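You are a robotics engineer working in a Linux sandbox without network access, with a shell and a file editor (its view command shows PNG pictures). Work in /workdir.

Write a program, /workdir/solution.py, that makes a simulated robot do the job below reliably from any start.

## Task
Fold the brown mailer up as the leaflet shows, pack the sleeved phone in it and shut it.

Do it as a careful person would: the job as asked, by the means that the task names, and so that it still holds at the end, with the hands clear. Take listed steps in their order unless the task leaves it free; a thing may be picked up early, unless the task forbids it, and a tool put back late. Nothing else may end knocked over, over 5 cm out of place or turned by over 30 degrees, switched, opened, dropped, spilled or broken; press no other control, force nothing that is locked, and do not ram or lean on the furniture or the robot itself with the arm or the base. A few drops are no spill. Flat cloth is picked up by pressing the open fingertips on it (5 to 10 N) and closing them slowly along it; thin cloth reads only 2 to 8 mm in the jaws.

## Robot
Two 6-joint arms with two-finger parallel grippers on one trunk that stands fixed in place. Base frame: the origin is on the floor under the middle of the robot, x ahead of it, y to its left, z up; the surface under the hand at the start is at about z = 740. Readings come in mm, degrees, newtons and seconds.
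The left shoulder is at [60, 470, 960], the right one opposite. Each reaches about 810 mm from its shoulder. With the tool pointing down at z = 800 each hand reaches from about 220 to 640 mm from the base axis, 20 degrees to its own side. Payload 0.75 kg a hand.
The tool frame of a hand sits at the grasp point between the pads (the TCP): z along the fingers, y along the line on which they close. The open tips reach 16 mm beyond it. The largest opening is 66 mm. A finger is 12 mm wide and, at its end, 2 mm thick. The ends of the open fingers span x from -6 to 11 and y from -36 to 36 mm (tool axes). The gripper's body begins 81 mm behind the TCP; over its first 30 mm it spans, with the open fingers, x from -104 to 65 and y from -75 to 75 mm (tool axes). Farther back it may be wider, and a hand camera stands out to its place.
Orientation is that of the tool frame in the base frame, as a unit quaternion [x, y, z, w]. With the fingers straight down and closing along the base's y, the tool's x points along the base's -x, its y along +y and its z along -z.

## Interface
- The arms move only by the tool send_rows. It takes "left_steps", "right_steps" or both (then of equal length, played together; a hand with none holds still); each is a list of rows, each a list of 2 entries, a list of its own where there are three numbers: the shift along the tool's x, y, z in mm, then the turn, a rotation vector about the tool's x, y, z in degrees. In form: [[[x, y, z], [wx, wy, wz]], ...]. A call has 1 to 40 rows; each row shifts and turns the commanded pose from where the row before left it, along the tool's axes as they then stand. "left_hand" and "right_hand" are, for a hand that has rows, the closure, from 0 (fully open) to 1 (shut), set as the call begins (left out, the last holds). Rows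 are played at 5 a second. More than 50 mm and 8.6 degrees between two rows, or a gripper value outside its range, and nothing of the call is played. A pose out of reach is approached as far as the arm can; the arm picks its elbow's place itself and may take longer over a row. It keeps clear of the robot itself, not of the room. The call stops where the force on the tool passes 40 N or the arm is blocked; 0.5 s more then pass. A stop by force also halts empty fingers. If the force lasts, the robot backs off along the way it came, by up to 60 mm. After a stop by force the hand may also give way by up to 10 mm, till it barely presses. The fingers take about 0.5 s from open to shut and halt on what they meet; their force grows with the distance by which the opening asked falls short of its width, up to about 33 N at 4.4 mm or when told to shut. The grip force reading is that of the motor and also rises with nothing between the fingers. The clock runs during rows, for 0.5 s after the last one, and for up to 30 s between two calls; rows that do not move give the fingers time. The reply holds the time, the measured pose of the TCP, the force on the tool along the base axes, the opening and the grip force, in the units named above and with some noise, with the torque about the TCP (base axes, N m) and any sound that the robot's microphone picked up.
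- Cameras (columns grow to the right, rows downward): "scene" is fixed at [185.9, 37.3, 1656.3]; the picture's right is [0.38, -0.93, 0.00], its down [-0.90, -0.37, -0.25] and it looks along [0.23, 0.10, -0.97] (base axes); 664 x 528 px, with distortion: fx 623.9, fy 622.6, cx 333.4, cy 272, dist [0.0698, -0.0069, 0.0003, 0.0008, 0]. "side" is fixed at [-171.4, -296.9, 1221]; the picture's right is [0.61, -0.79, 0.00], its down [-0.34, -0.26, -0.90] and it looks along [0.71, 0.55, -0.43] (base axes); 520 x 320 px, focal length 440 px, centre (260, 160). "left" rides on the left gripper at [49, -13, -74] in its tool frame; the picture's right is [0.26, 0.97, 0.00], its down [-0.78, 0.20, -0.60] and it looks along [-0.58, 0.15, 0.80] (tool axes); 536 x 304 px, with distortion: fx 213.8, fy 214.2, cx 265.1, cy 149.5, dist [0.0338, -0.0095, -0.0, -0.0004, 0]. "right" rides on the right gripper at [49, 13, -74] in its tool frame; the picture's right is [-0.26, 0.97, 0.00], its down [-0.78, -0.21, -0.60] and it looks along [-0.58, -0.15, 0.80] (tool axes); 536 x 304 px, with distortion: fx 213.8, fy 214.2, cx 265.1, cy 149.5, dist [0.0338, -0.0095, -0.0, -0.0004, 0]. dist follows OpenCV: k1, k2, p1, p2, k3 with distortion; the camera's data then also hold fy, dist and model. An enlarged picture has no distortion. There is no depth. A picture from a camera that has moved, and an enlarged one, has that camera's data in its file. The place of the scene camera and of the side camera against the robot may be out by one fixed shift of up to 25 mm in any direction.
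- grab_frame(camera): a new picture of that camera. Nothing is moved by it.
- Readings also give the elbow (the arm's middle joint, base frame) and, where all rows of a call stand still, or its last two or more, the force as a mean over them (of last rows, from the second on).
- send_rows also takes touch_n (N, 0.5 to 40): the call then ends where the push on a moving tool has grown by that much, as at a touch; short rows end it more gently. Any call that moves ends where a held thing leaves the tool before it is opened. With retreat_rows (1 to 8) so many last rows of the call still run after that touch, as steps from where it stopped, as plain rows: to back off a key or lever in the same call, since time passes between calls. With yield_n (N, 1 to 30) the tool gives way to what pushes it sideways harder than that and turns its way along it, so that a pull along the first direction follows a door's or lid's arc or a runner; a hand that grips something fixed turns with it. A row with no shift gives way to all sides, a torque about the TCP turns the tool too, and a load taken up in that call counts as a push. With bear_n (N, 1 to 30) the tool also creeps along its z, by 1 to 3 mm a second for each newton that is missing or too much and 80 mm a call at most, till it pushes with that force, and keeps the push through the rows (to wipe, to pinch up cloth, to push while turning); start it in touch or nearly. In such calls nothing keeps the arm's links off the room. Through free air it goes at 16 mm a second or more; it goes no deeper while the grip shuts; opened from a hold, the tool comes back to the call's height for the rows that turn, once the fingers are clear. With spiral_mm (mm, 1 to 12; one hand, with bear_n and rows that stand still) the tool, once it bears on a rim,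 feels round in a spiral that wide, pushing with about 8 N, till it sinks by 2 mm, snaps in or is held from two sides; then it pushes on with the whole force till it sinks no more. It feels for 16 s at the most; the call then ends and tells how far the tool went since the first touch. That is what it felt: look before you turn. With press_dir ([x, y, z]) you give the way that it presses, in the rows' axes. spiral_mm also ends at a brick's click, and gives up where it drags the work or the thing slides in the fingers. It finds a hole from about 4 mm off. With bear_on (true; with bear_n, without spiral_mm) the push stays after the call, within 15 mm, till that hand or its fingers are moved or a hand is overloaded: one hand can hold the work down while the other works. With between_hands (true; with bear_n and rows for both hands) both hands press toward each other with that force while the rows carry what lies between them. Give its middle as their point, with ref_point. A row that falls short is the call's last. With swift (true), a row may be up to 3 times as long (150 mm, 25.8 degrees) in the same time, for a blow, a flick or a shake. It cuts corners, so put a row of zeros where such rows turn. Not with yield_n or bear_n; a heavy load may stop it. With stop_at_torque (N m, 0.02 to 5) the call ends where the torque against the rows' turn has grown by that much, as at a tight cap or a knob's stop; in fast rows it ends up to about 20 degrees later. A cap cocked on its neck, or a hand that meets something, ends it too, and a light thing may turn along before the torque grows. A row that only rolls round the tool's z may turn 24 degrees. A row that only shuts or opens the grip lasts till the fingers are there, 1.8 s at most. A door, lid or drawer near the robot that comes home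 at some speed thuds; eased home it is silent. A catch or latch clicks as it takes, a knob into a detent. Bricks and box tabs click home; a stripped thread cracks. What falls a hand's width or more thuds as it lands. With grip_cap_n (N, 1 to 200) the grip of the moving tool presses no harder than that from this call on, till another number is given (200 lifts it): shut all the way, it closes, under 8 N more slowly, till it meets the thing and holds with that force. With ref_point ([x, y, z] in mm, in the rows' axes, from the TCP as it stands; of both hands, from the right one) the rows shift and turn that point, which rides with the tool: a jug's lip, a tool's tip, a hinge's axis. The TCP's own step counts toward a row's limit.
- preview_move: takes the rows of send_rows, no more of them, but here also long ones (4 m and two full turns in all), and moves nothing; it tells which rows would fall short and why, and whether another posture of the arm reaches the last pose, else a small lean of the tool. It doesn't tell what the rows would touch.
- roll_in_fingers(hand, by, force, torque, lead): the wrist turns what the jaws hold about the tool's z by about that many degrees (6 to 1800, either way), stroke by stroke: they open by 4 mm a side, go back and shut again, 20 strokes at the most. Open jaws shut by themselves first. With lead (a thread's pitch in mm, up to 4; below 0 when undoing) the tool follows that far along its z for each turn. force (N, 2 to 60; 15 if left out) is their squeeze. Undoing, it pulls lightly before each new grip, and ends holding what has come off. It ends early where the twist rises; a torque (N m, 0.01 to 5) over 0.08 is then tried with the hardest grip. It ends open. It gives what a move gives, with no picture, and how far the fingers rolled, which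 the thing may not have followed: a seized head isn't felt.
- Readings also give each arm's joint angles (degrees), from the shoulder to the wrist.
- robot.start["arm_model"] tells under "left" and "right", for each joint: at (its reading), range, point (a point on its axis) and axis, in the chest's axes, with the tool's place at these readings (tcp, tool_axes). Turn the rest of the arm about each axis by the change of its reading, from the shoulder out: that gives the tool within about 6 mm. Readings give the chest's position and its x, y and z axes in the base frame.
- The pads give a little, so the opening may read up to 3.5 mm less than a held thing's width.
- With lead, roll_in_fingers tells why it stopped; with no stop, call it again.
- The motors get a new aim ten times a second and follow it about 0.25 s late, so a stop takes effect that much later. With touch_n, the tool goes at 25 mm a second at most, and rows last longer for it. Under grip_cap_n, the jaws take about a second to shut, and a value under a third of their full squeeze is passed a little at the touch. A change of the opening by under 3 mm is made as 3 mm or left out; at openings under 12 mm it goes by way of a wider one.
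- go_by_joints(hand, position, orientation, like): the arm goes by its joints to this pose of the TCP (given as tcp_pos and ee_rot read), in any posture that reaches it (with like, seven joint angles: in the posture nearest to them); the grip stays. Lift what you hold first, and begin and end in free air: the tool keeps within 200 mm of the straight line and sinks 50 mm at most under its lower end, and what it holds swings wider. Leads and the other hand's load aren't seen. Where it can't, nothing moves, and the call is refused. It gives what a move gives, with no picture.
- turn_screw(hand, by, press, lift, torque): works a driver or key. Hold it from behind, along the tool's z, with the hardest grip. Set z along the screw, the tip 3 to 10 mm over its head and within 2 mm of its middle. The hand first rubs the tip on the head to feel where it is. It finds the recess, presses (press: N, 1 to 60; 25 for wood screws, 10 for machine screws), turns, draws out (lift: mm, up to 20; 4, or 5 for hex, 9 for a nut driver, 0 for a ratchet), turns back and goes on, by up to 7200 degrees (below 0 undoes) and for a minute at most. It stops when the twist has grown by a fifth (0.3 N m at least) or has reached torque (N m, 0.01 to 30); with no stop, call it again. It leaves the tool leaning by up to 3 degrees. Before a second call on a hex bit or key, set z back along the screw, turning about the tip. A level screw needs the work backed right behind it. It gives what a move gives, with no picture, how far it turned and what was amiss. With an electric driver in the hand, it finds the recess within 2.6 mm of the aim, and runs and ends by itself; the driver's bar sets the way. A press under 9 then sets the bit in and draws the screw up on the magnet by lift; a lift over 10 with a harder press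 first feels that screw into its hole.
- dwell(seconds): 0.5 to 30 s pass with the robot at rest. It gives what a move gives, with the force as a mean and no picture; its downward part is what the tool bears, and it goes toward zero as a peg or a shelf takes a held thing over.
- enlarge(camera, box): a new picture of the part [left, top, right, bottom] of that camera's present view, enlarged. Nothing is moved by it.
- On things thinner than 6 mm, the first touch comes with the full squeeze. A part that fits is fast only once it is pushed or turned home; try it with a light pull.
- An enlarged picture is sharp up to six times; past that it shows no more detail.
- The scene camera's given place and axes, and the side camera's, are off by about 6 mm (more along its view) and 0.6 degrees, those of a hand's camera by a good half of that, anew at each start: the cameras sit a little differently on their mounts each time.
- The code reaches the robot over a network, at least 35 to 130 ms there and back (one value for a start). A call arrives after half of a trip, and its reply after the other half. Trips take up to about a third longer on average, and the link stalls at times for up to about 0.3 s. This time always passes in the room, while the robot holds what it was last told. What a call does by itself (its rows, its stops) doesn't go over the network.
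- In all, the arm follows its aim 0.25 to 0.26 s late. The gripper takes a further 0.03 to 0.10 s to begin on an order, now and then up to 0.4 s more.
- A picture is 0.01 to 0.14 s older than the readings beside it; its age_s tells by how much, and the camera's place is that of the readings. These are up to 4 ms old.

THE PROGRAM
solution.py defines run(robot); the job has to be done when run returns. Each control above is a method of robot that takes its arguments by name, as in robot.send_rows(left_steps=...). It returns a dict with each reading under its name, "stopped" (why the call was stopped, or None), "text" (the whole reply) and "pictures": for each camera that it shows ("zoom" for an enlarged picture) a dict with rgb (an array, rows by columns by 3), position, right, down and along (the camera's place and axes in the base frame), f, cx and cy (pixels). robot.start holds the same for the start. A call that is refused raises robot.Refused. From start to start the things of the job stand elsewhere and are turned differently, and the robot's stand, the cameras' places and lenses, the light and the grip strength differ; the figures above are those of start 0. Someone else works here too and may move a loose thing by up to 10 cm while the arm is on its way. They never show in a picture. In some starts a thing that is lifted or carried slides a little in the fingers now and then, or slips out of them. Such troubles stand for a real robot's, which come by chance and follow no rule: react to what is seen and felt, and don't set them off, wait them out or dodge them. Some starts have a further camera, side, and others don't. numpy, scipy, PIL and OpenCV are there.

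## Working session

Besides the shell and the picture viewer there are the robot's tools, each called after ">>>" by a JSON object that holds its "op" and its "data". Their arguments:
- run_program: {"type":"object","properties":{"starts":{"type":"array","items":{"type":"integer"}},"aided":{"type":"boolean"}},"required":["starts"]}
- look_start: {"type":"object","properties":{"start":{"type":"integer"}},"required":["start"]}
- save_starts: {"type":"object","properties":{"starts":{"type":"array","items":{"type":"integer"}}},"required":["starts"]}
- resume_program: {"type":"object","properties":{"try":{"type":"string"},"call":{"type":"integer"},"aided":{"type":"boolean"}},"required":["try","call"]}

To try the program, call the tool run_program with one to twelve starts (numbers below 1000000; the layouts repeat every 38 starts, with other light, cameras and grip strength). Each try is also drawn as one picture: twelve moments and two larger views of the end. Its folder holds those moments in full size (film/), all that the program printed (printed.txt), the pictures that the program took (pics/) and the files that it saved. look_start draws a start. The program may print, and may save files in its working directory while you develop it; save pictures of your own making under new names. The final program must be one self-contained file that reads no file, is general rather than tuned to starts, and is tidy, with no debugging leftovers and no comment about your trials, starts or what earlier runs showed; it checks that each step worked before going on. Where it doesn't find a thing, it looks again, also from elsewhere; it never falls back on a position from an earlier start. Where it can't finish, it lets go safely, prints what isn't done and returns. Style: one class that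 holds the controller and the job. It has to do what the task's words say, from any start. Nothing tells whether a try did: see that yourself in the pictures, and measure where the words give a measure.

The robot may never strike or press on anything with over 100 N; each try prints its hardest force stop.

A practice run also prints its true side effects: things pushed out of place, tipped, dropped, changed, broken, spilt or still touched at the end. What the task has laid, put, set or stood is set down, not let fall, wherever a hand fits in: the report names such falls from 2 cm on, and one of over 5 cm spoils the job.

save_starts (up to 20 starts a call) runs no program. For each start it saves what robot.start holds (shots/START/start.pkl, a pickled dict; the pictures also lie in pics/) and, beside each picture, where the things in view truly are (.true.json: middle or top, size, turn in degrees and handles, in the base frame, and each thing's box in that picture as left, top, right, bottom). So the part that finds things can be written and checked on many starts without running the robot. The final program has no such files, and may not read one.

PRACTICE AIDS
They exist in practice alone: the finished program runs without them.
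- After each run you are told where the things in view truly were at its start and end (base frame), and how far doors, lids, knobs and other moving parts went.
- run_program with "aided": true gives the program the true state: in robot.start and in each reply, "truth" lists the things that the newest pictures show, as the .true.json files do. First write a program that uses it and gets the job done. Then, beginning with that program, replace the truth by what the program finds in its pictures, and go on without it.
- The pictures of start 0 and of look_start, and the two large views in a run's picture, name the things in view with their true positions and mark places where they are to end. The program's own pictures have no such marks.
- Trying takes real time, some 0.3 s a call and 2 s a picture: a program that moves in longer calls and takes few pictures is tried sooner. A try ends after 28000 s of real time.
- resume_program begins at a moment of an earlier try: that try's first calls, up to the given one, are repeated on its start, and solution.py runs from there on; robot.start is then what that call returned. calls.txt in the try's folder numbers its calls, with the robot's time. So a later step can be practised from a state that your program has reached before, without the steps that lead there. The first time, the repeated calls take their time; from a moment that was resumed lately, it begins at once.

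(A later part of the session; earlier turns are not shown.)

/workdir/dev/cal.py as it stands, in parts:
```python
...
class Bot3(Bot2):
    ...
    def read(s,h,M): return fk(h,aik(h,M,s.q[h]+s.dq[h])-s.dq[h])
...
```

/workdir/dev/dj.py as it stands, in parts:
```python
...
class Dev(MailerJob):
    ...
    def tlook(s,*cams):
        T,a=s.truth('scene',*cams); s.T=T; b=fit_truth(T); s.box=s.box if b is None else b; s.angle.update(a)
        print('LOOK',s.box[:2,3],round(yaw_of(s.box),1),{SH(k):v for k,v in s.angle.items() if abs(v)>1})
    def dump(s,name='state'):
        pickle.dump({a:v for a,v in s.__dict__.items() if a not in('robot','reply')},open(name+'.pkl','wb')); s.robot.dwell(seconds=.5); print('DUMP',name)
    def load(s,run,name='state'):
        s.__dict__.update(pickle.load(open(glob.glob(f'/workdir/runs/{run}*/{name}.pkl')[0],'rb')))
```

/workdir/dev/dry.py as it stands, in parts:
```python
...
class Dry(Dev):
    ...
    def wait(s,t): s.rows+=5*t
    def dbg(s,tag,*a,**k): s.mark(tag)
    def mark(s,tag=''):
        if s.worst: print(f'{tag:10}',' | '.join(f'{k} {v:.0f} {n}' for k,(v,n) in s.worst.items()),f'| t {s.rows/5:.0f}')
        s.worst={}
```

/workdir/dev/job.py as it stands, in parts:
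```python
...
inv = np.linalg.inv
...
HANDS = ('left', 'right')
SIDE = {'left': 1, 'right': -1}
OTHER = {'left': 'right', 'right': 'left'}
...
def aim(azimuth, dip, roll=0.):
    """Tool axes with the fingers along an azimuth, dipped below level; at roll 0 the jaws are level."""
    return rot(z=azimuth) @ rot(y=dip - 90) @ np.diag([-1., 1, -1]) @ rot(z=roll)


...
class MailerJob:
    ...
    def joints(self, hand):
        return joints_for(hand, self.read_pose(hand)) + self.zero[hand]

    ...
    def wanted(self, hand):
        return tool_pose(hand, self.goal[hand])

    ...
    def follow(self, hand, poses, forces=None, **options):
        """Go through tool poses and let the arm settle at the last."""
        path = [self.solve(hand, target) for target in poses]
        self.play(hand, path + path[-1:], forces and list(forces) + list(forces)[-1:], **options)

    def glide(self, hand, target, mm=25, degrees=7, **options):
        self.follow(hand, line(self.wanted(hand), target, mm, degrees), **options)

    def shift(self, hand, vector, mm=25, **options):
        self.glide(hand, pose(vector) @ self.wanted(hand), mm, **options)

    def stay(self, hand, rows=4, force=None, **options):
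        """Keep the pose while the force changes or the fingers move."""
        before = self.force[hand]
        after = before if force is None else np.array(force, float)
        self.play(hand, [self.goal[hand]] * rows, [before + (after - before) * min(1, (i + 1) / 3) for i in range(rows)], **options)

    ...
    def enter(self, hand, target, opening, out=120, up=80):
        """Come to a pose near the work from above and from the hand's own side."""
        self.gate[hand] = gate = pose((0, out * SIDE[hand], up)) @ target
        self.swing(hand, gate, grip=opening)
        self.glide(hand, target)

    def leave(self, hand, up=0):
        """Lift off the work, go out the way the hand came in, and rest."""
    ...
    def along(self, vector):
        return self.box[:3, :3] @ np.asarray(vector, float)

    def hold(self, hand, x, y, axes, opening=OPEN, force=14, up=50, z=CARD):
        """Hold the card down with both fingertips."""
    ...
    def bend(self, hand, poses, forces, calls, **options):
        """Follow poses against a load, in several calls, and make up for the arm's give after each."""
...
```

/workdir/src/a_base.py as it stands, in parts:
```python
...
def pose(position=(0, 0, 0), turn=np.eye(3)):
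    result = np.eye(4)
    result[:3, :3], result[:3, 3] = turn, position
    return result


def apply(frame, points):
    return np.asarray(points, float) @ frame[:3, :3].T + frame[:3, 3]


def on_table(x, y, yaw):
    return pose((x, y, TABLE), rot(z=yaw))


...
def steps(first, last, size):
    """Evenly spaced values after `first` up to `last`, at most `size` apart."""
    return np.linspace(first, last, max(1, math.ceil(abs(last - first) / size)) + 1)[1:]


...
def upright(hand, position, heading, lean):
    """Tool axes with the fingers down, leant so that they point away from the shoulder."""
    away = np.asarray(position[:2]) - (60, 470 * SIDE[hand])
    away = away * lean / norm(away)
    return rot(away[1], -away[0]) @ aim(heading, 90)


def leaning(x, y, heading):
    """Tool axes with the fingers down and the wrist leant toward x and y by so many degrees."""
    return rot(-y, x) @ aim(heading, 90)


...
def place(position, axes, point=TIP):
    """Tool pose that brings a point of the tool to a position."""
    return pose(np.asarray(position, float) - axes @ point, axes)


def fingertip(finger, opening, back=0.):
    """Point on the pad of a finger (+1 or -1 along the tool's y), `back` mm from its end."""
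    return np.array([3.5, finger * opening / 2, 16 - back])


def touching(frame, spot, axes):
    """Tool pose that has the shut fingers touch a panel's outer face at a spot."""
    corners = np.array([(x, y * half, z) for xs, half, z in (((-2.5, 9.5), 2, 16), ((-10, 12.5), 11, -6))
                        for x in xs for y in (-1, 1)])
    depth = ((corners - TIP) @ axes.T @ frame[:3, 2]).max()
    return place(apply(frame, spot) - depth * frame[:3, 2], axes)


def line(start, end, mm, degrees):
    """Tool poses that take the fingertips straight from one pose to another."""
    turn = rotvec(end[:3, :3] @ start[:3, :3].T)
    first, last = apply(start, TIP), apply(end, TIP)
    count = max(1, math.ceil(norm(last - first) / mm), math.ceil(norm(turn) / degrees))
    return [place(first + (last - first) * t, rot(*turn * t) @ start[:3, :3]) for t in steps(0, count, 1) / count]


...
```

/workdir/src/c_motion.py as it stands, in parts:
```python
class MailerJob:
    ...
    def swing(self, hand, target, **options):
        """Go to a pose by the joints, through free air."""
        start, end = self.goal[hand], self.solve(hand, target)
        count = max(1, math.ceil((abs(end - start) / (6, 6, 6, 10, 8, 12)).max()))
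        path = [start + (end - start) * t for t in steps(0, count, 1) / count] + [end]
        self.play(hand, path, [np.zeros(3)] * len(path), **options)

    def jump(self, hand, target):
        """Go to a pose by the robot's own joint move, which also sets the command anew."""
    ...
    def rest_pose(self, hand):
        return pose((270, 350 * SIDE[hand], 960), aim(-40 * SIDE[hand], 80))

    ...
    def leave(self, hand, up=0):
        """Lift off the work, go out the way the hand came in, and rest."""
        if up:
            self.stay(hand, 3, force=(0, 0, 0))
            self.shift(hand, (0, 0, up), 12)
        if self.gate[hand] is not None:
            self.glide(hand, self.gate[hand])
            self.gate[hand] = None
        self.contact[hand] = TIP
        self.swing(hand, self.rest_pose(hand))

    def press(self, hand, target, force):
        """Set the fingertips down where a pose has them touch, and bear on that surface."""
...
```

>>> {"op": "resume_program", "data": {"try": "050_start25", "call": 594, "aided": true}}

```text
start 25: the program ran to its end; ended at 1269 s after 92 calls; force stops 0; side effects: rb tray was pushed out of place; picture: runs/051_start25/film.png
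truly, at the start (base frame, mm): brown mailer middle [374.0, 25.0, 741.0], turned -91.0 degrees; sleeved phone middle [375.0, -280.0, 756.0], turned -137.0 degrees; brown mailer inside top [378.0, 25.0, 743.0], turned -91.0 degrees; brown mailer right inner wall middle [370.0, -142.0, 741.0], turned to 0.0 degrees (shut 90.0, open 0.0); brown mailer right wall top middle [371.0, -117.0, 741.0], turned to 0.0 degrees (shut 90.0, open 0.0); blue parts tray middle [375.0, -280.0, 745.0], turned -137.0 degrees; brown mailer right outer wall middle [371.0, -91.0, 741.0], turned to 0.0 degrees (shut 90.0, open 0.0); brown mailer right front ear middle [296.0, -86.0, 741.0], turned to -0.0 degrees (shut 90.0, open 0.0); brown mailer right back ear middle [446.0, -90.0, 741.0], turned to 0.0 degrees (shut 90.0, open 0.0); brown mailer front wall middle [298.0, 27.0, 741.0], turned to 0.0 degrees (shut 90.0, open 0.0); brown mailer left front ear middle [301.0, 140.0, 741.0], turned to -0.0 degrees (shut 90.0, open 0.0); brown mailer left outer wall middle [377.0, 141.0, 741.0], turned to 0.0 degrees (shut 90.0, open 0.0); brown mailer left wall top middle [377.0, 167.0, 741.0], turned to 0.0 degrees (shut 90.0, open 0.0); brown mailer right lid wing middle [525.0, -76.0, 741.0], turned to 0.0 degrees (shut 90.0, open 0.0); brown mailer left inner wall middle [378.0, 192.0, 741.0], turned to 0.0 degrees (shut 90.0, open 0.0); brown mailer back wall middle [451.0, 23.0, 741.0], turned to -0.0 degrees (shut 90.0, open 0.0)
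truly, at the end (base frame, mm): brown mailer middle [366.0, -18.0, 741.0], turned -90.0 degrees; sleeved phone middle [370.0, -19.0, 755.0], turned -1.0 degrees; brown mailer inside top [370.0, -18.0, 743.0], turned -90.0 degrees; blue parts tray middle [359.0, -341.0, 745.0], turned -129.0 degrees; brown mailer right lid wing middle [402.0, -102.0, 840.0], turned to 83.3 degrees (shut 90.0, open 0.0); brown mailer right wall top middle [365.0, -108.0, 787.0], turned to 83.6 degrees (shut 90.0, open 0.0); brown mailer right front ear middle [334.0, -108.0, 763.0], turned to 89.4 degrees (shut 90.0, open 0.0); brown mailer right outer wall middle [365.0, -111.0, 764.0], turned to 89.4 degrees (shut 90.0, open 0.0); brown mailer right inner wall middle [365.0, -104.0, 765.0], turned to 95.4 degrees (shut 90.0, open 0.0); brown mailer left lid wing middle [403.0, 64.0, 840.0], turned to 88.5 degrees (shut 90.0, open 0.0); brown mailer left wall top middle [367.0, 72.0, 787.0], turned to 87.5 degrees (shut 90.0, open 0.0); brown mailer right back ear middle [396.0, -108.0, 763.0], turned to 89.4 degrees (shut 90.0, open 0.0); brown mailer left front ear middle [336.0, 73.0, 763.0], turned to 89.4 degrees (shut 90.0, open 0.0); brown mailer left outer wall middle [367.0, 76.0, 764.0], turned to 89.3 degrees (shut 90.0, open 0.0); brown mailer left inner wall middle [367.0, 69.0, 765.0], turned to 91.6 degrees (shut 90.0, open 0.0); brown mailer left back ear middle [398.0, 72.0, 763.0], turned to 89.4 degrees (shut 90.0, open 0.0)
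truly, parts that move: brown mailer right inner wall turns from 90 (shut) to 0 (open) degrees: 0 at the start, 0 to 95.4 on the way, 95.4 at the end; brown mailer right wall top turns from 90 (shut) to 0 (open) degrees: 0 at the start, 0 to 83.9 on the way, 83.6 at the end; brown mailer right outer wall turns from 90 (shut) to 0 (open) degrees: 0 at the start, 0 to 89.4 on the way, 89.4 at the end; brown mailer right front ear turns from 90 (shut) to 0 (open) degrees: -0 at the start, -0 to 89.4 on the way, 89.4 at the end; brown mailer right back ear turns from 90 (shut) to 0 (open) degrees: 0 at the start, 0 to 89.4 on the way, 89.4 at the end; brown mailer front wall turns from 90 (shut) to 0 (open) degrees: 0 at the start, 0 to 89.6 on the way, 89.6 at the end; brown mailer left front ear turns from 90 (shut) to 0 (open) degrees: -0 at the start, -0 to 90.2 on the way, 89.4 at the end; brown mailer left outer wall turns from 90 (shut) to 0 (open) degrees: 0 at the start, -0.2 to 90.6 on the way, 89.3 at the end
  0.1] {'tuck': 3.2, 'lid': 1.4} [356.0, -18.0, 742.0] -90.0 0
bend pt [-111.8   50.6  112. ] err [-2.5  1.7 -3.3] w 0.0 g 24.8 F [ 2.4  8.8 -2. ] oF [ 1.2 -2.2  2.8] {'Lwing': 12.4} [355.0, -18.0, 741.0] -88.0 0
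bend pt [-94.2  31.3 113.4] err [-2.7  2.7 -3.9] w 0.0 g 25.1 F [ 0.4  8.  -3.6] oF [ 2.7 -1.8  3.6] {'Lwing': 64.6} [352.0, -20.0, 742.0] -86.0 0
bend pt [-74.1  29.1 114.4] err [-1.9  3.  -4. ] w 0.0 g 24.9 F [ 2.   3.9 -3.8] oF [ 3.2 -0.3  3. ] {'Lwing': 116.2} [358.0, -18.0, 742.0] -90.0 0
bend pt [-61.2  40.1 115.3] err [-3.6  4.8 -3.7] w 0.0 g 24.8 F [-5.  -5.3  1.5] oF [2.  0.6 2.6] {'Lwing': 152.7} [359.0, -17.0, 742.0] -91.0 0
held pt [-60.7  38.9 114.1] err [-4.2  5.1 -4.7] w 0.0 g 25.3 F [-0.7 -0.3  0.4] oF [ 1.7 -0.4  3.7] {'Lwing': 149.1} [360.0, -17.0, 742.0] -91.0 0
off pt [-120.4   35.   129. ] err [-1.9  3.3 -4.5] w 0.0 g 24.8 F [ 3.6  5.1 -3.7] oF [1.8 0.1 3.2] {'Lwing': 88.6} [360.0, -17.0, 742.0] -91.0 0
LOOK [360.  -16.9] -90.7 {'front': 89.5, 'back': 87.9, 'lid': 3.3, 'tuck': 7.4, 'Louter': 89.3, 'Ltop': 87.5, 'Linner': 91.5, 'Lfe': 89.4, 'Lbe': 89.4, 'Lwing': 88.6, 'Router': 89.4, 'Rtop': 83.7, 'Rinner': 95.2, 'Rfe': 89.4, 'Rbe': 89.4}
DUMP left
clamp pt [-40.6  54.7 142.1] err [-2.6  1.2 -5.3] w 1.9 g 32.8 F [-5.3 -5.6 -0.2] oF [-1.8  3.1 -1. ] {'tuck': 7.0} [360.0, -17.0, 743.0] -91.0 1
bend pt [109.7  47.4 116.2] err [ 0.5 -0.8  1. ] w 0.0 g 25.1 F [-1.2  8.7 -2.8] oF [-3.3 -2.5  1.5] {'Rwing': 11.0} [358.0, -17.0, 742.0] -94.0 0
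bend pt [ 92.5  29.5 116.1] err [-0.2 -0.3  2. ] w 0.0 g 25.2 F [ 1.5  7.6 -2.2] oF [-2.6 -3.7  2.1] {'Rwing': 59.3} [356.0, -15.0, 742.0] -96.0 0
bend pt [ 74.3  27.9 114.5] err [-0.3 -0.3  1.3] w 0.0 g 25.2 F [-0.2  3.9 -3.1] oF [-3.2 -2.1  1.2] {'Rwing': 108.9} [363.0, -16.0, 742.0] -92.0 0
bend pt [ 60.6  39.8 115.7] err [0.9 2.  2.1] w 0.0 g 25.7 F [ 5.3 -5.2  2. ] oF [-2.7 -0.7  2.1] {'Rwing': 148.4} [366.0, -17.0, 742.0] -90.0 0
held pt [ 61.   37.5 113.1] err [ 1.9  1.2 -0. ] w 0.0 g 25.0 F [ 0.9  0.2 -0.6] oF [-2.  -0.1  2.3] {'Rwing': 142.2} [366.0, -17.0, 742.0] -90.0 0
off pt [118.5  31.  134.2] err [-0.  -0.3  0.9] w 0.0 g 25.1 F [-3.8  5.5 -4.1] oF [-1.1 -0.6  1.9] {'Rwing': 83.3, 'back': 89.3} [366.0, -18.0, 741.0] -90.0 0
LOOK [366. -18.] -90.5 {'front': 89.5, 'back': 87.9, 'lid': 3.3, 'tuck': 7.4, 'Louter': 89.3, 'Ltop': 87.5, 'Linner': 91.6, 'Lfe': 89.4, 'Lbe': 89.4, 'Lwing': 88.5, 'Router': 89.4, 'Rtop': 83.6, 'Rinner': 95.4, 'Rfe': 89.4, 'Rbe': 89.4, 'Rwing': 83.3}
DUMP right
```

```bash
cd /workdir; head -20 runs/051_start25/printed.txt | cut -c1-200
```

```text
bend pt [325.    3.7  43.8] err [1.3 0.7 3.2] w 65.5 g 0.1 F [-0.5  1.   3.2] oF [1.3 1.7 0.4] {'Linner': 91.5} [358.0, -16.0, 741.0] -90.0 0
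bend pt [323.4   2.6  27.7] err [0.6 0.1 2.5] w 65.5 g 0.0 F [-0.5  1.8  3.3] oF [ 0.7  1.7 -0.7] {} [358.0, -16.0, 741.0] -90.0 0
bend pt [323.9   1.4  14.7] err [ 0.9 -1.4  3.1] w 65.5 g 0.1 F [0.2 1.9 3.1] oF [ 1.   2.6 -0.8] {} [358.0, -16.0, 741.0] -90.0 0
gripped pt [324.3   0.7  13.7] err [ 1.4 -2.1  2.2] w 55.4 g 19.0 F [ 1.3 -2.3  4.6] oF [ 1.1  1.9 -0.1] {} [358.0, -16.0, 741.0] -90.0 0
lifted pt [323.4   3.2  72.6] err [0.5 0.4 3.1] w 55.4 g 18.9 F [-0. -1. -5.] oF [0.7 1.5 0. ] {} [358.0, -16.0, 741.0] -90.0 0
bend pt [ -0.6 -10.6  46. ] err [-0.6 -0.5  3.1] w 55.4 g 18.8 F [ 7.8 -3.3  0.5] oF [ 0.1  1.  -0.1] {} [358.0, -16.0, 741.0] -90.0 0
bend pt [ 0.2 -4.2 31.3] err [-0.3 -1.3  3.7] w 55.4 g 18.7 F [ 7.6 -4.5  1.5] oF [ 0.8  1.  -1.2] {} [358.0, -16.0, 743.0] -90.0 2
bend pt [-1.1  1.3 22.3] err [-1.4 -1.8  5.5] w 55.4 g 18.7 F [ 7.5 -5.2  2.2] oF [ 0.9  1.7 -0.9] {'lid': 2.0} [360.0, -16.0, 742.0] -90.0 0
down pt [-1.1  1.3 22.3] err [-1.4 -1.8  5.5] w 55.4 g 18.7 F [ 7.5 -5.2  2.2] oF [ 0.9  1.7 -0.9] {} [360.0, -16.0, 742.0] -90.0 0
set pt [-1.3  3.3 19.5] err [-1.6  0.2  2.7] w 55.4 g 18.8 F [ 0.9 -2.3  4.5] oF [ 1.6  1.5 -0.3] {} [360.0, -16.0, 741.0] -90.0 0
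open pt [-0.7  4.7 19.3] err [-1.   1.6  2.5] w 65.7 g 0.0 F [ 4.8 -2.7  2.3] oF [ 1.1  0.9 -0.9] {'back': 88.1, 'lid': -2.1} [357.0, -17.0, 741.0] -90.0 0
LOOK [357. -18.] -90.0 {'front': 89.1, 'back': 87.9, 'lid': 2.9, 'tuck': 9.2, 'Louter': 89.3, 'Ltop': 87.5, 'Linner': 91.5, 'Lfe': 89.4, 'Lbe': 89.4, 'Lwing': -1.4, 'Router': 89.4, 'Rtop': 83.7, 'Rinn
{'name': 'sleeved phone', 'centre': [361.0, -19.0, 755.0], 'size': [56.0, 126.0, 24.0], 'yaw': 0.0, 'tilt': 0, 'foot_top_z': [743.0, 767.0]}
DUMP packed
clamp pt [ 37.1  52.8 148.7] err [-0.9 -1.5  1.3] w 2.1 g 33.1 F [ 2.5 -2.3  2.2] oF [ 0.4 -0.5  0.1] {'tuck': 3.2, 'lid': 1.4} [356.0, -18.0, 742.0] -90.0 0
bend pt [-111.8   50.6  112. ] err [-2.5  1.7 -3.3] w 0.0 g 24.8 F [ 2.4  8.8 -2. ] oF [ 1.2 -2.2  2.8] {'Lwing': 12.4} [355.0, -18.0, 741.0] -88.0 0
bend pt [-94.2  31.3 113.4] err [-2.7  2.7 -3.9] w 0.0 g 25.1 F [ 0.4  8.  -3.6] oF [ 2.7 -1.8  3.6] {'Lwing': 64.6} [352.0, -20.0, 742.0] -86.0 0
bend pt [-74.1  29.1 114.4] err [-1.9  3.  -4. ] w 0.0 g 24.9 F [ 2.   3.9 -3.8] oF [ 3.2 -0.3  3. ] {'Lwing': 116.2} [358.0, -18.0, 742.0] -90.0 0
bend pt [-61.2  40.1 115.3] err [-3.6  4.8 -3.7] w 0.0 g 24.8 F [-5.  -5.3  1.5] oF [2.  0.6 2.6] {'Lwing': 152.7} [359.0, -17.0, 742.0] -91.0 0
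held pt [-60.7  38.9 114.1] err [-4.2  5.1 -4.7] w 0.0 g 25.3 F [-0.7 -0.3  0.4] oF [ 1.7 -0.4  3.7] {'Lwing': 149.1} [360.0, -17.0, 742.0] -91.0 0
```

```bash
cd /workdir; cat >> src/f_lid.py <<'E'

    def bend_tuck(self, hand, last):
        """Press the edge of the tuck flap forward and down while the lid stands upright."""
        s, first, lid = -SIDE[hand], self.angle['tuck'], self.angle['lid']
        axes = self.box[:3, :3] @ aim(90 + s * 90, 20, s * 90)
        under = -np.sign(axes[2, 1])
        self.contact[hand] = point = np.array([0, under * 19.6, -24])

        def at(angle):
            frame = self.frame('tuck', lid=np.interp(angle, (first, 50), (lid, -8)), tuck=angle)
            return place(apply(frame, (s * 54, 242.5, MID)) + (0, 0, MID), axes, point)

        self.enter(hand, pose((0, 0, 25)) @ at(first), 0, out=60, up=30)
        self.glide(hand, pose((0, 0, 3)) @ at(first), 6)
        angles = steps(first, last, 4)
        extra = self.bend(hand, [at(a) for a in angles], [np.array([0, 0, -5.])] * len(angles), 4)
        self.follow(hand, [pose(extra) @ at(last)])
        self.wait(10)
        self.dbg('held', hand)
        angles = steps(last, .5 * last, 6)
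        self.follow(hand, [at(a) for a in angles], [np.zeros(3)] * len(angles))
        self.shift(hand, (0, 0, 25))
        self.dbg('off', hand)
        self.leave(hand)

    def shut(self, hand):
        """Bring the lid down by its tuck flap, push that in behind the front wall and press the lid home."""
        s, other = -SIDE[hand], OTHER[hand]
        lid, tuck = self.angle['lid'], self.angle['tuck']

        def lead(*stages):
            poses, forces = [], []
            for (a, b), (c, d) in zip(stages, stages[1:]):
                for t in steps(0, 1, 1 / max(abs(c - a) / 3, abs(d - b) / 5)):
                    frame = self.frame('tuck', lid=a + (c - a) * t, tuck=b + (d - b) * t)
                    axes = self.box[:3, :3] @ leaning(s * 12, np.interp(a + (c - a) * t, (0, 60), (-8, -30)), 90 + s * 90)
                    poses.append(touching(frame, (0, 228, 0), axes))
                    forces.append(max(0, b + (d - b) * t - tuck) * .15 * frame[:3, 2])
            return poses, forces

        poses, forces = lead((lid, tuck - 25), (lid, tuck), (lid + 15, tuck + 15), (58, tuck + 15))
        self.contact[hand] = TIP
        self.enter(hand, pose((0, 0, 25)) @ poses[0], 0, out=60, up=30)
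        self.glide(hand, poses[0], 8)
        self.bend(hand, poses, forces, 4)
        spot = apply(inv(self.box) @ self.frame('lid', lid=60), (-s * 15, 108, 0))
        self.hold(other, *spot[:2], leaning(-s * 35, 0, 90 - s * 90), 0, z=spot[2])
        self.dbg('backed', other)
        self.bend(hand, *lead((58, tuck + 15), (61, 90), (64, 108)), 3)
        self.bend(hand, *lead((64, 108), (72, 105), (76, 100)), 3)
        self.force[hand] = np.zeros(3)
        self.shift(hand, self.along((0, -18, 6)), 5)
        self.dbg('let go', hand)
        self.shift(hand, (0, 0, 45))
        top = self.at((0, -36, 48), leaning(s * 12, -20, 90 + s * 90))
        self.glide(hand, pose((0, 0, 42)) @ top)
        way_down = line(self.wanted(hand), top, 4, 1)
        self.bend(hand, way_down, [np.array([0, 0, -4.])] * len(way_down), 3)
        self.goal[hand] = self.joints(hand)
        self.stay(hand, force=(0, 0, -14))
        self.leave(other, up=20)
        self.wait(10)
        self.dbg('shut', hand)
        self.leave(hand, up=30)
E
cat > dev/t1.py <<'E'
from dry import *
A={'front':89,'back':88,'lid':5,'tuck':9,**{f'{h} {e}':90 for h in HANDS for e in('front ear','back ear','outer','top','inner','wing')}}
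for xc in (330,370):
    j=Dry(on_table(xc,-15,-90),A); j.every=1; j.dbg=lambda *a:0
    j.skip=('tuck',); j.bend_tuck('right',100); j.mark('tuck'); j.angle['tuck']=57
    j.skip=(); hold=j.hold
    def h2(*a,**k): j.mark('lower'); j.angle.update(lid=58,tuck=72); j.skip=('tuck',); hold(*a,**k); j.mark('hold'); j.angle.update(lid=90,tuck=90)
    j.hold=h2; j.shut('right'); j.mark('shut')
E
cd dev; python t1.py; grep -n dwell ../runs/051_start25/calls.txt | tail -1
```

```text
tuck       fing 0 r:lid | body 29 r:tuck | tab 118 r: | slab 146 r: | -x -483 r: | lee 37 r:j5 | hands 99 r: | t 25
lower      fing 0 r:tuck | body 30 r: | tab 134 r: | slab 41 r: | -x -428 r: | lee 29 r:j5 | hands 99 r: | t 34
hold       fing 0 l:lid | body 16 l:lid | tab 92 l: | slab 137 l: | -x -454 l: | lee 22 l:j5 | hands 25 l: | t 40
shut       fing 1 r:lid | body 30 r: | tab 92 r: | slab 0 r: | -x -454 l: | lee 22 l:j5 | hands 18 l: | t 69
tuck       fing 0 r:lid | body 29 r:tuck | tab 118 r: | slab 148 r: | -x -523 r: | lee 39 r:j2 | hands 99 r: | t 25
lower      fing 0 r:tuck | body 30 r: | tab 134 r: | slab 55 r: | -x -465 r: | lee 27 r:j5 | hands 99 r: | t 34
hold       fing 0 l:lid | body 16 l:lid | tab 92 l: | slab 163 l: | -x -494 l: | lee 27 l:j2 | hands 25 l: | t 41
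shut       fing 1 r:lid | body 30 r: | tab 92 r: | slab 19 r: | -x -494 l: | lee 23 r:j5 | hands 18 l: | t 70
686:686 1269.3 s dwell
```

```bash
cd /workdir; sed -i 's/(0, 60), (-8, -30))/(0, 60), (-8, -27))/' src/f_lid.py; cat > solution.py <<'E'
import sys; sys.path.insert(0,'/workdir/dev')
from dj import *
def run(robot):
    j=Dev(robot); j.load('051','right')
    j.bend_tuck('right',100); j.tlook(); j.dump('tuck')
    j.shut('right'); j.tlook(); j.dump('shut')
E
```

```text
(no output)
```

>>> {"op": "resume_program", "data": {"try": "051_start25", "call": 686, "aided": true}}

```text
start 25: the program ran to its end; ended at 1375 s after 73 calls; force stops 0; side effects: rb tray was pushed out of place; picture: runs/052_start25/film.png
truly, at the start (base frame, mm): brown mailer middle [374.0, 25.0, 741.0], turned -91.0 degrees; sleeved phone middle [375.0, -280.0, 756.0], turned -137.0 degrees; brown mailer inside top [378.0, 25.0, 743.0], turned -91.0 degrees; brown mailer right inner wall middle [370.0, -142.0, 741.0], turned to 0.0 degrees (shut 90.0, open 0.0); brown mailer right wall top middle [371.0, -117.0, 741.0], turned to 0.0 degrees (shut 90.0, open 0.0); blue parts tray middle [375.0, -280.0, 745.0], turned -137.0 degrees; brown mailer right outer wall middle [371.0, -91.0, 741.0], turned to 0.0 degrees (shut 90.0, open 0.0); brown mailer right front ear middle [296.0, -86.0, 741.0], turned to -0.0 degrees (shut 90.0, open 0.0); brown mailer right back ear middle [446.0, -90.0, 741.0], turned to 0.0 degrees (shut 90.0, open 0.0); brown mailer front wall middle [298.0, 27.0, 741.0], turned to 0.0 degrees (shut 90.0, open 0.0); brown mailer left front ear middle [301.0, 140.0, 741.0], turned to -0.0 degrees (shut 90.0, open 0.0);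 brown mailer left outer wall middle [377.0, 141.0, 741.0], turned to 0.0 degrees (shut 90.0, open 0.0); brown mailer left wall top middle [377.0, 167.0, 741.0], turned to 0.0 degrees (shut 90.0, open 0.0); brown mailer right lid wing middle [525.0, -76.0, 741.0], turned to 0.0 degrees (shut 90.0, open 0.0); brown mailer left inner wall middle [378.0, 192.0, 741.0], turned to 0.0 degrees (shut 90.0, open 0.0); brown mailer back wall middle [451.0, 23.0, 741.0], turned to -0.0 degrees (shut 90.0, open 0.0)
truly, at the end (base frame, mm): brown mailer middle [385.0, -23.0, 741.0], turned -81.0 degrees; sleeved phone middle [388.0, -23.0, 755.0], turned 8.0 degrees; blue parts tray middle [359.0, -341.0, 745.0], turned -129.0 degrees; brown mailer right lid wing middle [412.0, -103.0, 828.0], turned to 83.3 degrees (shut 90.0, open 0.0); brown mailer right wall top middle [398.0, -112.0, 787.0], turned to 83.5 degrees (shut 90.0, open 0.0); brown mailer right outer wall middle [399.0, -115.0, 764.0], turned to 89.4 degrees (shut 90.0, open 0.0); brown mailer left lid wing middle [387.0, 61.0, 828.0], turned to 88.4 degrees (shut 90.0, open 0.0); brown mailer left wall top middle [371.0, 67.0, 787.0], turned to 87.5 degrees (shut 90.0, open 0.0); brown mailer left outer wall middle [370.0, 70.0, 764.0], turned to 89.3 degrees (shut 90.0, open 0.0); brown mailer tuck flap middle [372.0, -25.0, 880.0], turned to 62.9 degrees (shut 90.0, open 0.0); brown mailer left inner wall middle [372.0, 63.0, 765.0], turned to 91.6 degrees (shut 90.0, open 0.0); brown mailer front wall middle [331.0, -31.0, 764.0], turned to 89.2 degrees (shut 90.0, open 0.0); brown mailer lid middle [415.0, -18.0, 833.0], turned to 26.6 degrees (shut 90.0, open 0.0); brown mailer back wall middle [438.0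, -14.0, 764.0], turned to 90.1 degrees (shut 90.0, open 0.0)
truly, parts that move: brown mailer right inner wall turns from 90 (shut) to 0 (open) degrees: 0 at the start, 0 to 95.5 on the way, 95.5 at the end; brown mailer right wall top turns from 90 (shut) to 0 (open) degrees: 0 at the start, 0 to 83.8 on the way, 83.5 at the end; brown mailer right outer wall turns from 90 (shut) to 0 (open) degrees: 0 at the start, 0 to 89.4 on the way, 89.4 at the end; brown mailer right front ear turns from 90 (shut) to 0 (open) degrees: -0 at the start, -0 to -0 on the way, -0 at the end; brown mailer right back ear turns from 90 (shut) to 0 (open) degrees: 0 at the start, 0 to 0 on the way, 0 at the end; brown mailer front wall turns from 90 (shut) to 0 (open) degrees: 0 at the start, 0 to 89.7 on the way, 89.2 at the end; brown mailer left front ear turns from 90 (shut) to 0 (open) degrees: -0 at the start, -0 to 89.4 on the way, 89.4 at the end; brown mailer left outer wall turns from 90 (shut) to 0 (open) degrees: 0 at the start, 0 to 89.4 on the way, 89.3 at the end
, 'back': 91.7} [368.0, -18.0, 741.0] -90.0 0
bend pt [  0.1 -36.3 119.7] err [1.4 0.8 1.9] w 0.0 g 25.1 F [-4.7  3.   2. ] oF [ 1.2  0.9 -0.4] {'tuck': 76.6, 'lid': 37.7} [368.0, -17.0, 741.0] -90.0 0
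bend pt [ -0.2 -54.6  89.1] err [1.1 0.  1.4] w 0.0 g 25.0 F [-1.4  0.2  4.7] oF [ 0.6  0.9 -0.8] {'lid': 55.7, 'Rwing': 87.0} [368.0, -16.0, 741.0] -90.0 0
backed pt [-18.4  52.8  46. ] err [-2.4  2.8 -4. ] w 0.0 g 26.1 F [ 4.7  4.6 15.9] oF [-1.3 -0.2  3.4] {'tuck': 73.4, 'lid': 57.2} [368.0, -16.0, 741.0] -90.0 0
bend pt [  0.4 -53.8  83.7] err [ 0.4 -1.6  2.6] w 0.0 g 25.1 F [-3.  -3.   4.9] oF [ 4.4  4.6 17.5] {'tuck': 83.5} [368.0, -16.0, 741.0] -90.0 0
bend pt [  0.  -47.4  74.2] err [0.3 0.3 2.3] w 0.0 g 25.6 F [ 5.8 -6.8  4.9] oF [ 5.1  4.8 17.4] {'tuck': 106.2, 'lid': 60.3} [368.0, -16.0, 741.0] -90.0 0
bend pt [  0.7 -43.2  72.6] err [0.9 2.7 5.1] w 0.0 g 25.5 F [ 5.4 -8.   4.6] oF [ 4.8  4.2 16.5] {'tuck': 117.2, 'lid': 58.9} [368.0, -16.0, 741.0] -90.0 0
bend pt [  2.9 -41.8  65.5] err [2.9 6.7 5.1] w 0.0 g 25.5 F [-3.1 -2.3  4.2] oF [ 3.   4.3 17.7] {'tuck': 113.9, 'lid': 51.4} [368.0, -16.0, 741.0] -90.0 0
bend pt [  2.1 -48.   52.1] err [4.2 7.6 3.4] w 0.0 g 25.1 F [-1.4 -0.5  2.3] oF [ 4.4  3.9 17.7] {'tuck': 94.5, 'lid': 45.7, 'Rwing': 85.1} [368.0, -16.0, 741.0] -90.0 0
bend pt [  1.2 -51.4  47.2] err [4.7 7.3 1.8] w 0.0 g 25.5 F [ 5.9 -2.5  2.4] oF [ 3.1  3.6 18.4] {'tuck': 88.2} [368.0, -16.0, 741.0] -90.0 0
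let go pt [ -3.8 -78.8  52.1] err [-0.3 -2.1  0.8] w 0.0 g 25.0 F [-6.2  2.4 -3.8] oF [ 2.7  3.3 18.3] {'tuck': 64.4} [368.0, -16.0, 741.0] -90.0 0
bend pt [ -0.1 -42.4  72.8] err [-0.1 -6.4 -1.9] w 0.0 g 24.6 F [-3.  -1.8  4.4] oF [ 2.   5.5 17. ] {'tuck': 107.5} [370.0, -16.0, 741.0] -89.0 0
bend pt [  1.  -37.   60.6] err [ 1.  -5.5 -0.2] w 0.0 g 25.7 F [-2.6 -1.3  4.2] oF [ 3.1  5.1 17.1] {'tuck': 119.0, 'lid': 51.0, 'Rwing': 86.6} [370.0, -16.0, 741.0] -89.0 0
bend pt [  1.1 -41.8  46. ] err [  1.8 -11.   -2.5] w 0.0 g 24.9 F [  5.7 -11.5   7.3] oF [ 3.3  6.1 15.9] {'tuck': 115.5, 'lid': 58.2} [370.0, -16.0, 742.0] -89.0 0
shut pt [  4.9 -45.4  40.6] err [ 3.8 -3.6 -5.4] w 0.0 g 25.0 F [-4.7  1.4 12.7] oF [ 0.7  3.5 -0.2] {'tuck': 111.7} [370.0, -17.0, 742.0] -88.0 0
LOOK [384.6 -22.6] -81.1 {'front': 89.2, 'back': 90.1, 'lid': 26.6, 'tuck': 62.9, 'Louter': 89.3, 'Ltop': 87.5, 'Linner': 91.6, 'Lfe': 89.4, 'Lbe': 89.4, 'Lwing': 88.5, 'Router': 89.4, 'Rtop': 83.5, 'Rinner': 95.5, 'Rfe': 89.4, 'Rbe': 89.4, 'Rwing': 83.3}
DUMP shut
```

```bash
cd /workdir; head -16 runs/052_start25/printed.txt | cut -c1-200
```

```text
bend pt [ 46.6  45.3 206.5] err [-0.5 -2.8  0.8] w 0.0 g 25.2 F [ 0.7 -0.1  8.9] oF [ 0.9  1.5 -0.6] {'lid': 3.3} [366.0, -18.0, 742.0] -90.0 0
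bend pt [ 46.8  50.6 205.5] err [-1.   2.1  9.4] w 0.0 g 24.7 F [ 0.8  3.9 14.2] oF [ 1.1  2.4 -0.8] {'tuck': 14.2, 'lid': 4.6} [366.0, -18.0, 745.0] -90.0 4
bend pt [ 46.7  33.6 178.5] err [-1.3 -4.   0.1] w 0.0 g 24.8 F [-2.   1.2  7.2] oF [-0.   1.9  0.3] {'tuck': 78.6, 'lid': 8.6} [368.0, -18.0, 752.0] -90.0 11
bend pt [ 47.2  34.5 169.3] err [-1.2 -3.   2.2] w 0.0 g 25.0 F [-0.4  0.7  8.6] oF [ 1.7  1.8 -0.1] {'tuck': 96.0} [368.0, -18.0, 753.0] -90.0 12
held pt [ 47.3  35.3 168.4] err [-1.1 -2.3  1.5] w 0.0 g 24.8 F [ 0.2 -2.8  8. ] oF [ 0.9  1.7 -0.8] {'tuck': 99.2} [368.0, -18.0, 753.0] -90.0 12
off pt [ 47.6  48.1 223.7] err [ 0.4 -1.  -0.6] w 0.0 g 25.3 F [ 0.5  0.4 -4.2] oF [ 0.1  0.8 -0.1] {'tuck': 58.0, 'lid': 3.7} [368.0, -18.0, 741.0] -90.0 0
LOOK [367.8 -17.8] -90.3 {'front': 89.6, 'back': 89.3, 'lid': 3.7, 'tuck': 58.0, 'Louter': 89.3, 'Ltop': 87.5, 'Linner': 91.6, 'Lfe': 89.4, 'Lbe': 89.4, 'Lwing': 88.5, 'Router': 89.4, 'Rtop': 83.6, 'R
DUMP tuck
bend pt [  0.6  22.  163.1] err [ 0.6 -0.5 -0.1] w 0.0 g 25.3 F [-8.2  6.9  1.5] oF [ 1.4  1.3 -0.7] {'lid': 6.6} [368.0, -18.0, 741.0] -90.0 0
bend pt [  1.2 -11.1 143.6] err [1.6 0.5 1.3] w 0.0 g 25.1 F [-8.   5.3  2.3] oF [ 0.4  0.8 -0.9] {'tuck': 73.2, 'lid': 20.9, 'back': 91.7} [368.0, -18.0, 741.0] -90.0 0
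bend pt [  0.1 -36.3 119.7] err [1.4 0.8 1.9] w 0.0 g 25.1 F [-4.7  3.   2. ] oF [ 1.2  0.9 -0.4] {'tuck': 76.6, 'lid': 37.7} [368.0, -17.0, 741.0] -90.0 0
bend pt [ -0.2 -54.6  89.1] err [1.1 0.  1.4] w 0.0 g 25.0 F [-1.4  0.2  4.7] oF [ 0.6  0.9 -0.8] {'lid': 55.7, 'Rwing': 87.0} [368.0, -16.0, 741.0] -90.0 0
backed pt [-18.4  52.8  46. ] err [-2.4  2.8 -4. ] w 0.0 g 26.1 F [ 4.7  4.6 15.9] oF [-1.3 -0.2  3.4] {'tuck': 73.4, 'lid': 57.2} [368.0, -16.0, 741.0] -90.0 0
bend pt [  0.4 -53.8  83.7] err [ 0.4 -1.6  2.6] w 0.0 g 25.1 F [-3.  -3.   4.9] oF [ 4.4  4.6 17.5] {'tuck': 83.5} [368.0, -16.0, 741.0] -90.0 0
bend pt [  0.  -47.4  74.2] err [0.3 0.3 2.3] w 0.0 g 25.6 F [ 5.8 -6.8  4.9] oF [ 5.1  4.8 17.4] {'tuck': 106.2, 'lid': 60.3} [368.0, -16.0, 741.0] -90.0 0
bend pt [  0.7 -43.2  72.6] err [0.9 2.7 5.1] w 0.0 g 25.5 F [ 5.4 -8.   4.6] oF [ 4.8  4.2 16.5] {'tuck': 117.2, 'lid': 58.9} [368.0, -16.0, 741.0] -90.0 0
```

```bash
cd /workdir; python - <<'E'
import numpy as np,glob
np.set_printoptions(precision=2,suppress=True,linewidth=200)
D=np.vstack([np.loadtxt(f) for f in glob.glob('runs/05*/log.txt')])
D=D[(abs(D[:,13:16]).sum(1)==0)]
for s in (1,-1):
    d=D[D[:,0]==s]; print('side',s,len(d))
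    for j in range(6):
        h=d[:,7+j]; e=d[:,16+j]
        print(j+1,'up',np.percentile(e[h>.9],[10,50,90]),'down',np.percentile(e[h<-.9],[10,50,90]))
E
```

```text
side 1 23
1 up [-0.67 -0.38 -0.3 ] down [-0.77 -0.51 -0.32]
2 up [0.15 0.47 0.84] down [0.15 0.45 0.72]
3 up [-0.16  0.28  0.63] down [-0.29  0.23  0.81]
4 up [-0.19  0.52  0.79] down [0.07 0.36 0.6 ]
5 up [-1.   -0.18  0.31] down [-0.59 -0.29  0.27]
6 up [-1.38 -0.99 -0.68] down [-1.58 -1.3  -0.93]
side -1 43
1 up [0.14 0.25 0.37] down [0.06 0.19 0.56]
2 up [-0.53 -0.24  0.15] down [-0.45 -0.05  0.04]
3 up [-0.52 -0.19  0.34] down [-0.51 -0.16  0.11]
4 up [-0.96 -0.52  0.33] down [-0.88 -0.6  -0.15]
5 up [-0.31  0.38  0.75] down [-0.21  0.36  0.73]
6 up [0.03 0.55 0.77] down [-0.56  0.01  0.77]
```

```bash
cd /workdir; python - <<'E'
p='/workdir/src/c_motion.py'; s=open(p).read()
s=s.replace("        self.swing(hand, self.rest_pose(hand))\n","        self.swing(hand, self.rest_pose(hand))\n        self.jump(hand, self.rest_pose(hand))\n")
open(p,'w').write(s)
p='/workdir/src/f_lid.py'; s=open(p).read()
s=s.replace("lid=np.interp(angle, (first, 50), (lid, -8)), tuck=angle)","lid=np.interp(angle, (first, 20, 50, 100), (lid, 13, 10, 0)), tuck=angle)")
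s=s.replace("angles = steps(first, last, 4)\n        extra = self.bend(hand, [at(a) for a in angles], [np.array([0, 0, -5.])] * len(angles), 4)","angles = np.r_[steps(first, 20, 2), steps(20, last, 4)]\n        extra = self.bend(hand, [at(a) for a in angles], [np.array([0, 0, -4.])] * len(angles), 5)")
a=s.index("    def shut(")
s=s[:a]+'''    def shut(self, hand):
        """Straddle the corner of the lid: one finger pushes the tuck flap in, the other the lid down."""
        s, other = -SIDE[hand], OTHER[hand]
        lid, tuck, opening = self.angle['lid'], self.angle['tuck'], 40
        heading = 90 + s * 90
        front = -np.sign(aim(heading, 90)[1, 1])
        axes = lambda lid: self.box[:3, :3] @ leaning(s * 6, -np.interp(lid, (64, 76, 90), (14, 23, 25)), heading)

        def lead(*stages):
            poses, forces = [], []
            for start, end in zip(np.array(stages), np.array(stages[1:])):
                for t in steps(0, 1, 1 / (abs(end - start) / (3, 5)).max()):
                    a, b = start + (end - start) * t
                    frame = self.frame('tuck', lid=a, tuck=b)
                    poses.append(place(apply(frame, (0, 227.5, -.5)), axes(a), fingertip(front, opening)))
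                    forces.append(max(0, b - tuck) * .08 * frame[:3, 2] - (0, 0, 2 * (a > 60)))
            return poses, forces

        poses, forces = lead((lid, tuck - 25), (lid, tuck), (lid + 15, tuck + 15), (54, tuck + 15))
        self.contact[hand] = fingertip(front, opening)
        self.enter(hand, pose((0, 0, 25)) @ poses[0], opening, out=60, up=30)
        self.glide(hand, poses[0], 8)
        self.bend(hand, poses, forces, 3)
        spot = apply(inv(self.box) @ self.frame('lid', lid=56), (-s * 30, 105, 0))
        self.hold(other, *spot[:2], leaning(-s * 40, 0, 90 - s * 90), 0, z=spot[2])
        self.dbg('backed', other)
        self.bend(hand, *lead((54, tuck + 15), (59, 90), (63, 107), (72, 105), (76, 100)), 6)
        self.contact[hand] = fingertip(-front, opening)
        on_lid = lambda a, y: place(apply(self.frame('lid', lid=a), (0, y, 0)), axes(a), self.contact[hand])
        poses = [on_lid(76, y) for y in (171, 175, 179, 183)] + [on_lid(a, 183) for a in steps(76, 92, 2)]
        self.bend(hand, poses, [np.array([0, 0, -3.])] * len(poses), 3)
        self.goal[hand] = self.joints(hand)
        self.stay(hand, force=(0, 0, -10))
        self.dbg('pressed', hand)
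        self.leave(other, up=20)
        self.wait(10)
        self.dbg('shut', hand)
        self.leave(hand, up=40)
'''
open(p,'w').write(s)
E
cd dev; python t1.py; cd ..; cat > solution.py <<'E'
import sys; sys.path.insert(0,'/workdir/dev')
from dj import *
def run(robot):
    j=Dev(robot); j.load('051','right')
    for h in HANDS: j.jump(h,j.rest_pose(h))
    j.bend_tuck('right',100); j.tlook(); j.dump('tuck')
    j.shut('right'); j.tlook(); j.dump('shut')
E
```

```text
tuck       fing 3 r:lid | body 27 r:tuck | tab 114 r: | slab 146 r: | -x -476 r: | lee 36 r:j5 | hands 99 r: | t 26
lower      fing 0 r:tuck | body 30 r: | tab 177 r: | slab 90 r: | -x -439 r: | lee 37 r:j2 | hands 99 r: | t 35
hold       fing 0 l:lid | body 21 l:lid | tab 82 l: | slab 138 l: | -x -457 l: | lee 21 l:j5 | hands 8 l: | t 41
shut       fing 4 r:lid | body 30 r: | tab 82 l: | slab 5 r: | -x -457 l: | lee 21 l:j5 | hands 4 r: | t 68
tuck       fing 3 r:lid | body 27 r:tuck | tab 114 r: | slab 148 r: | -x -516 r: | lee 38 r:j5 | hands 99 r: | t 26
lower      fing 0 r:tuck | body 30 r: | tab 177 r: | slab 113 r: | -x -475 r: | lee 31 r:j2 | hands 99 r: | t 35
hold       fing 0 l:lid | body 21 l:lid | tab 82 l: | slab 160 l: | -x -497 l: | lee 25 l:j5 | hands 8 l: | t 41
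shut       fing 4 r:lid | body 30 r: | tab 82 l: | slab 41 r: | -x -497 l: | lee 25 l:j5 | hands 4 r: | t 70
```

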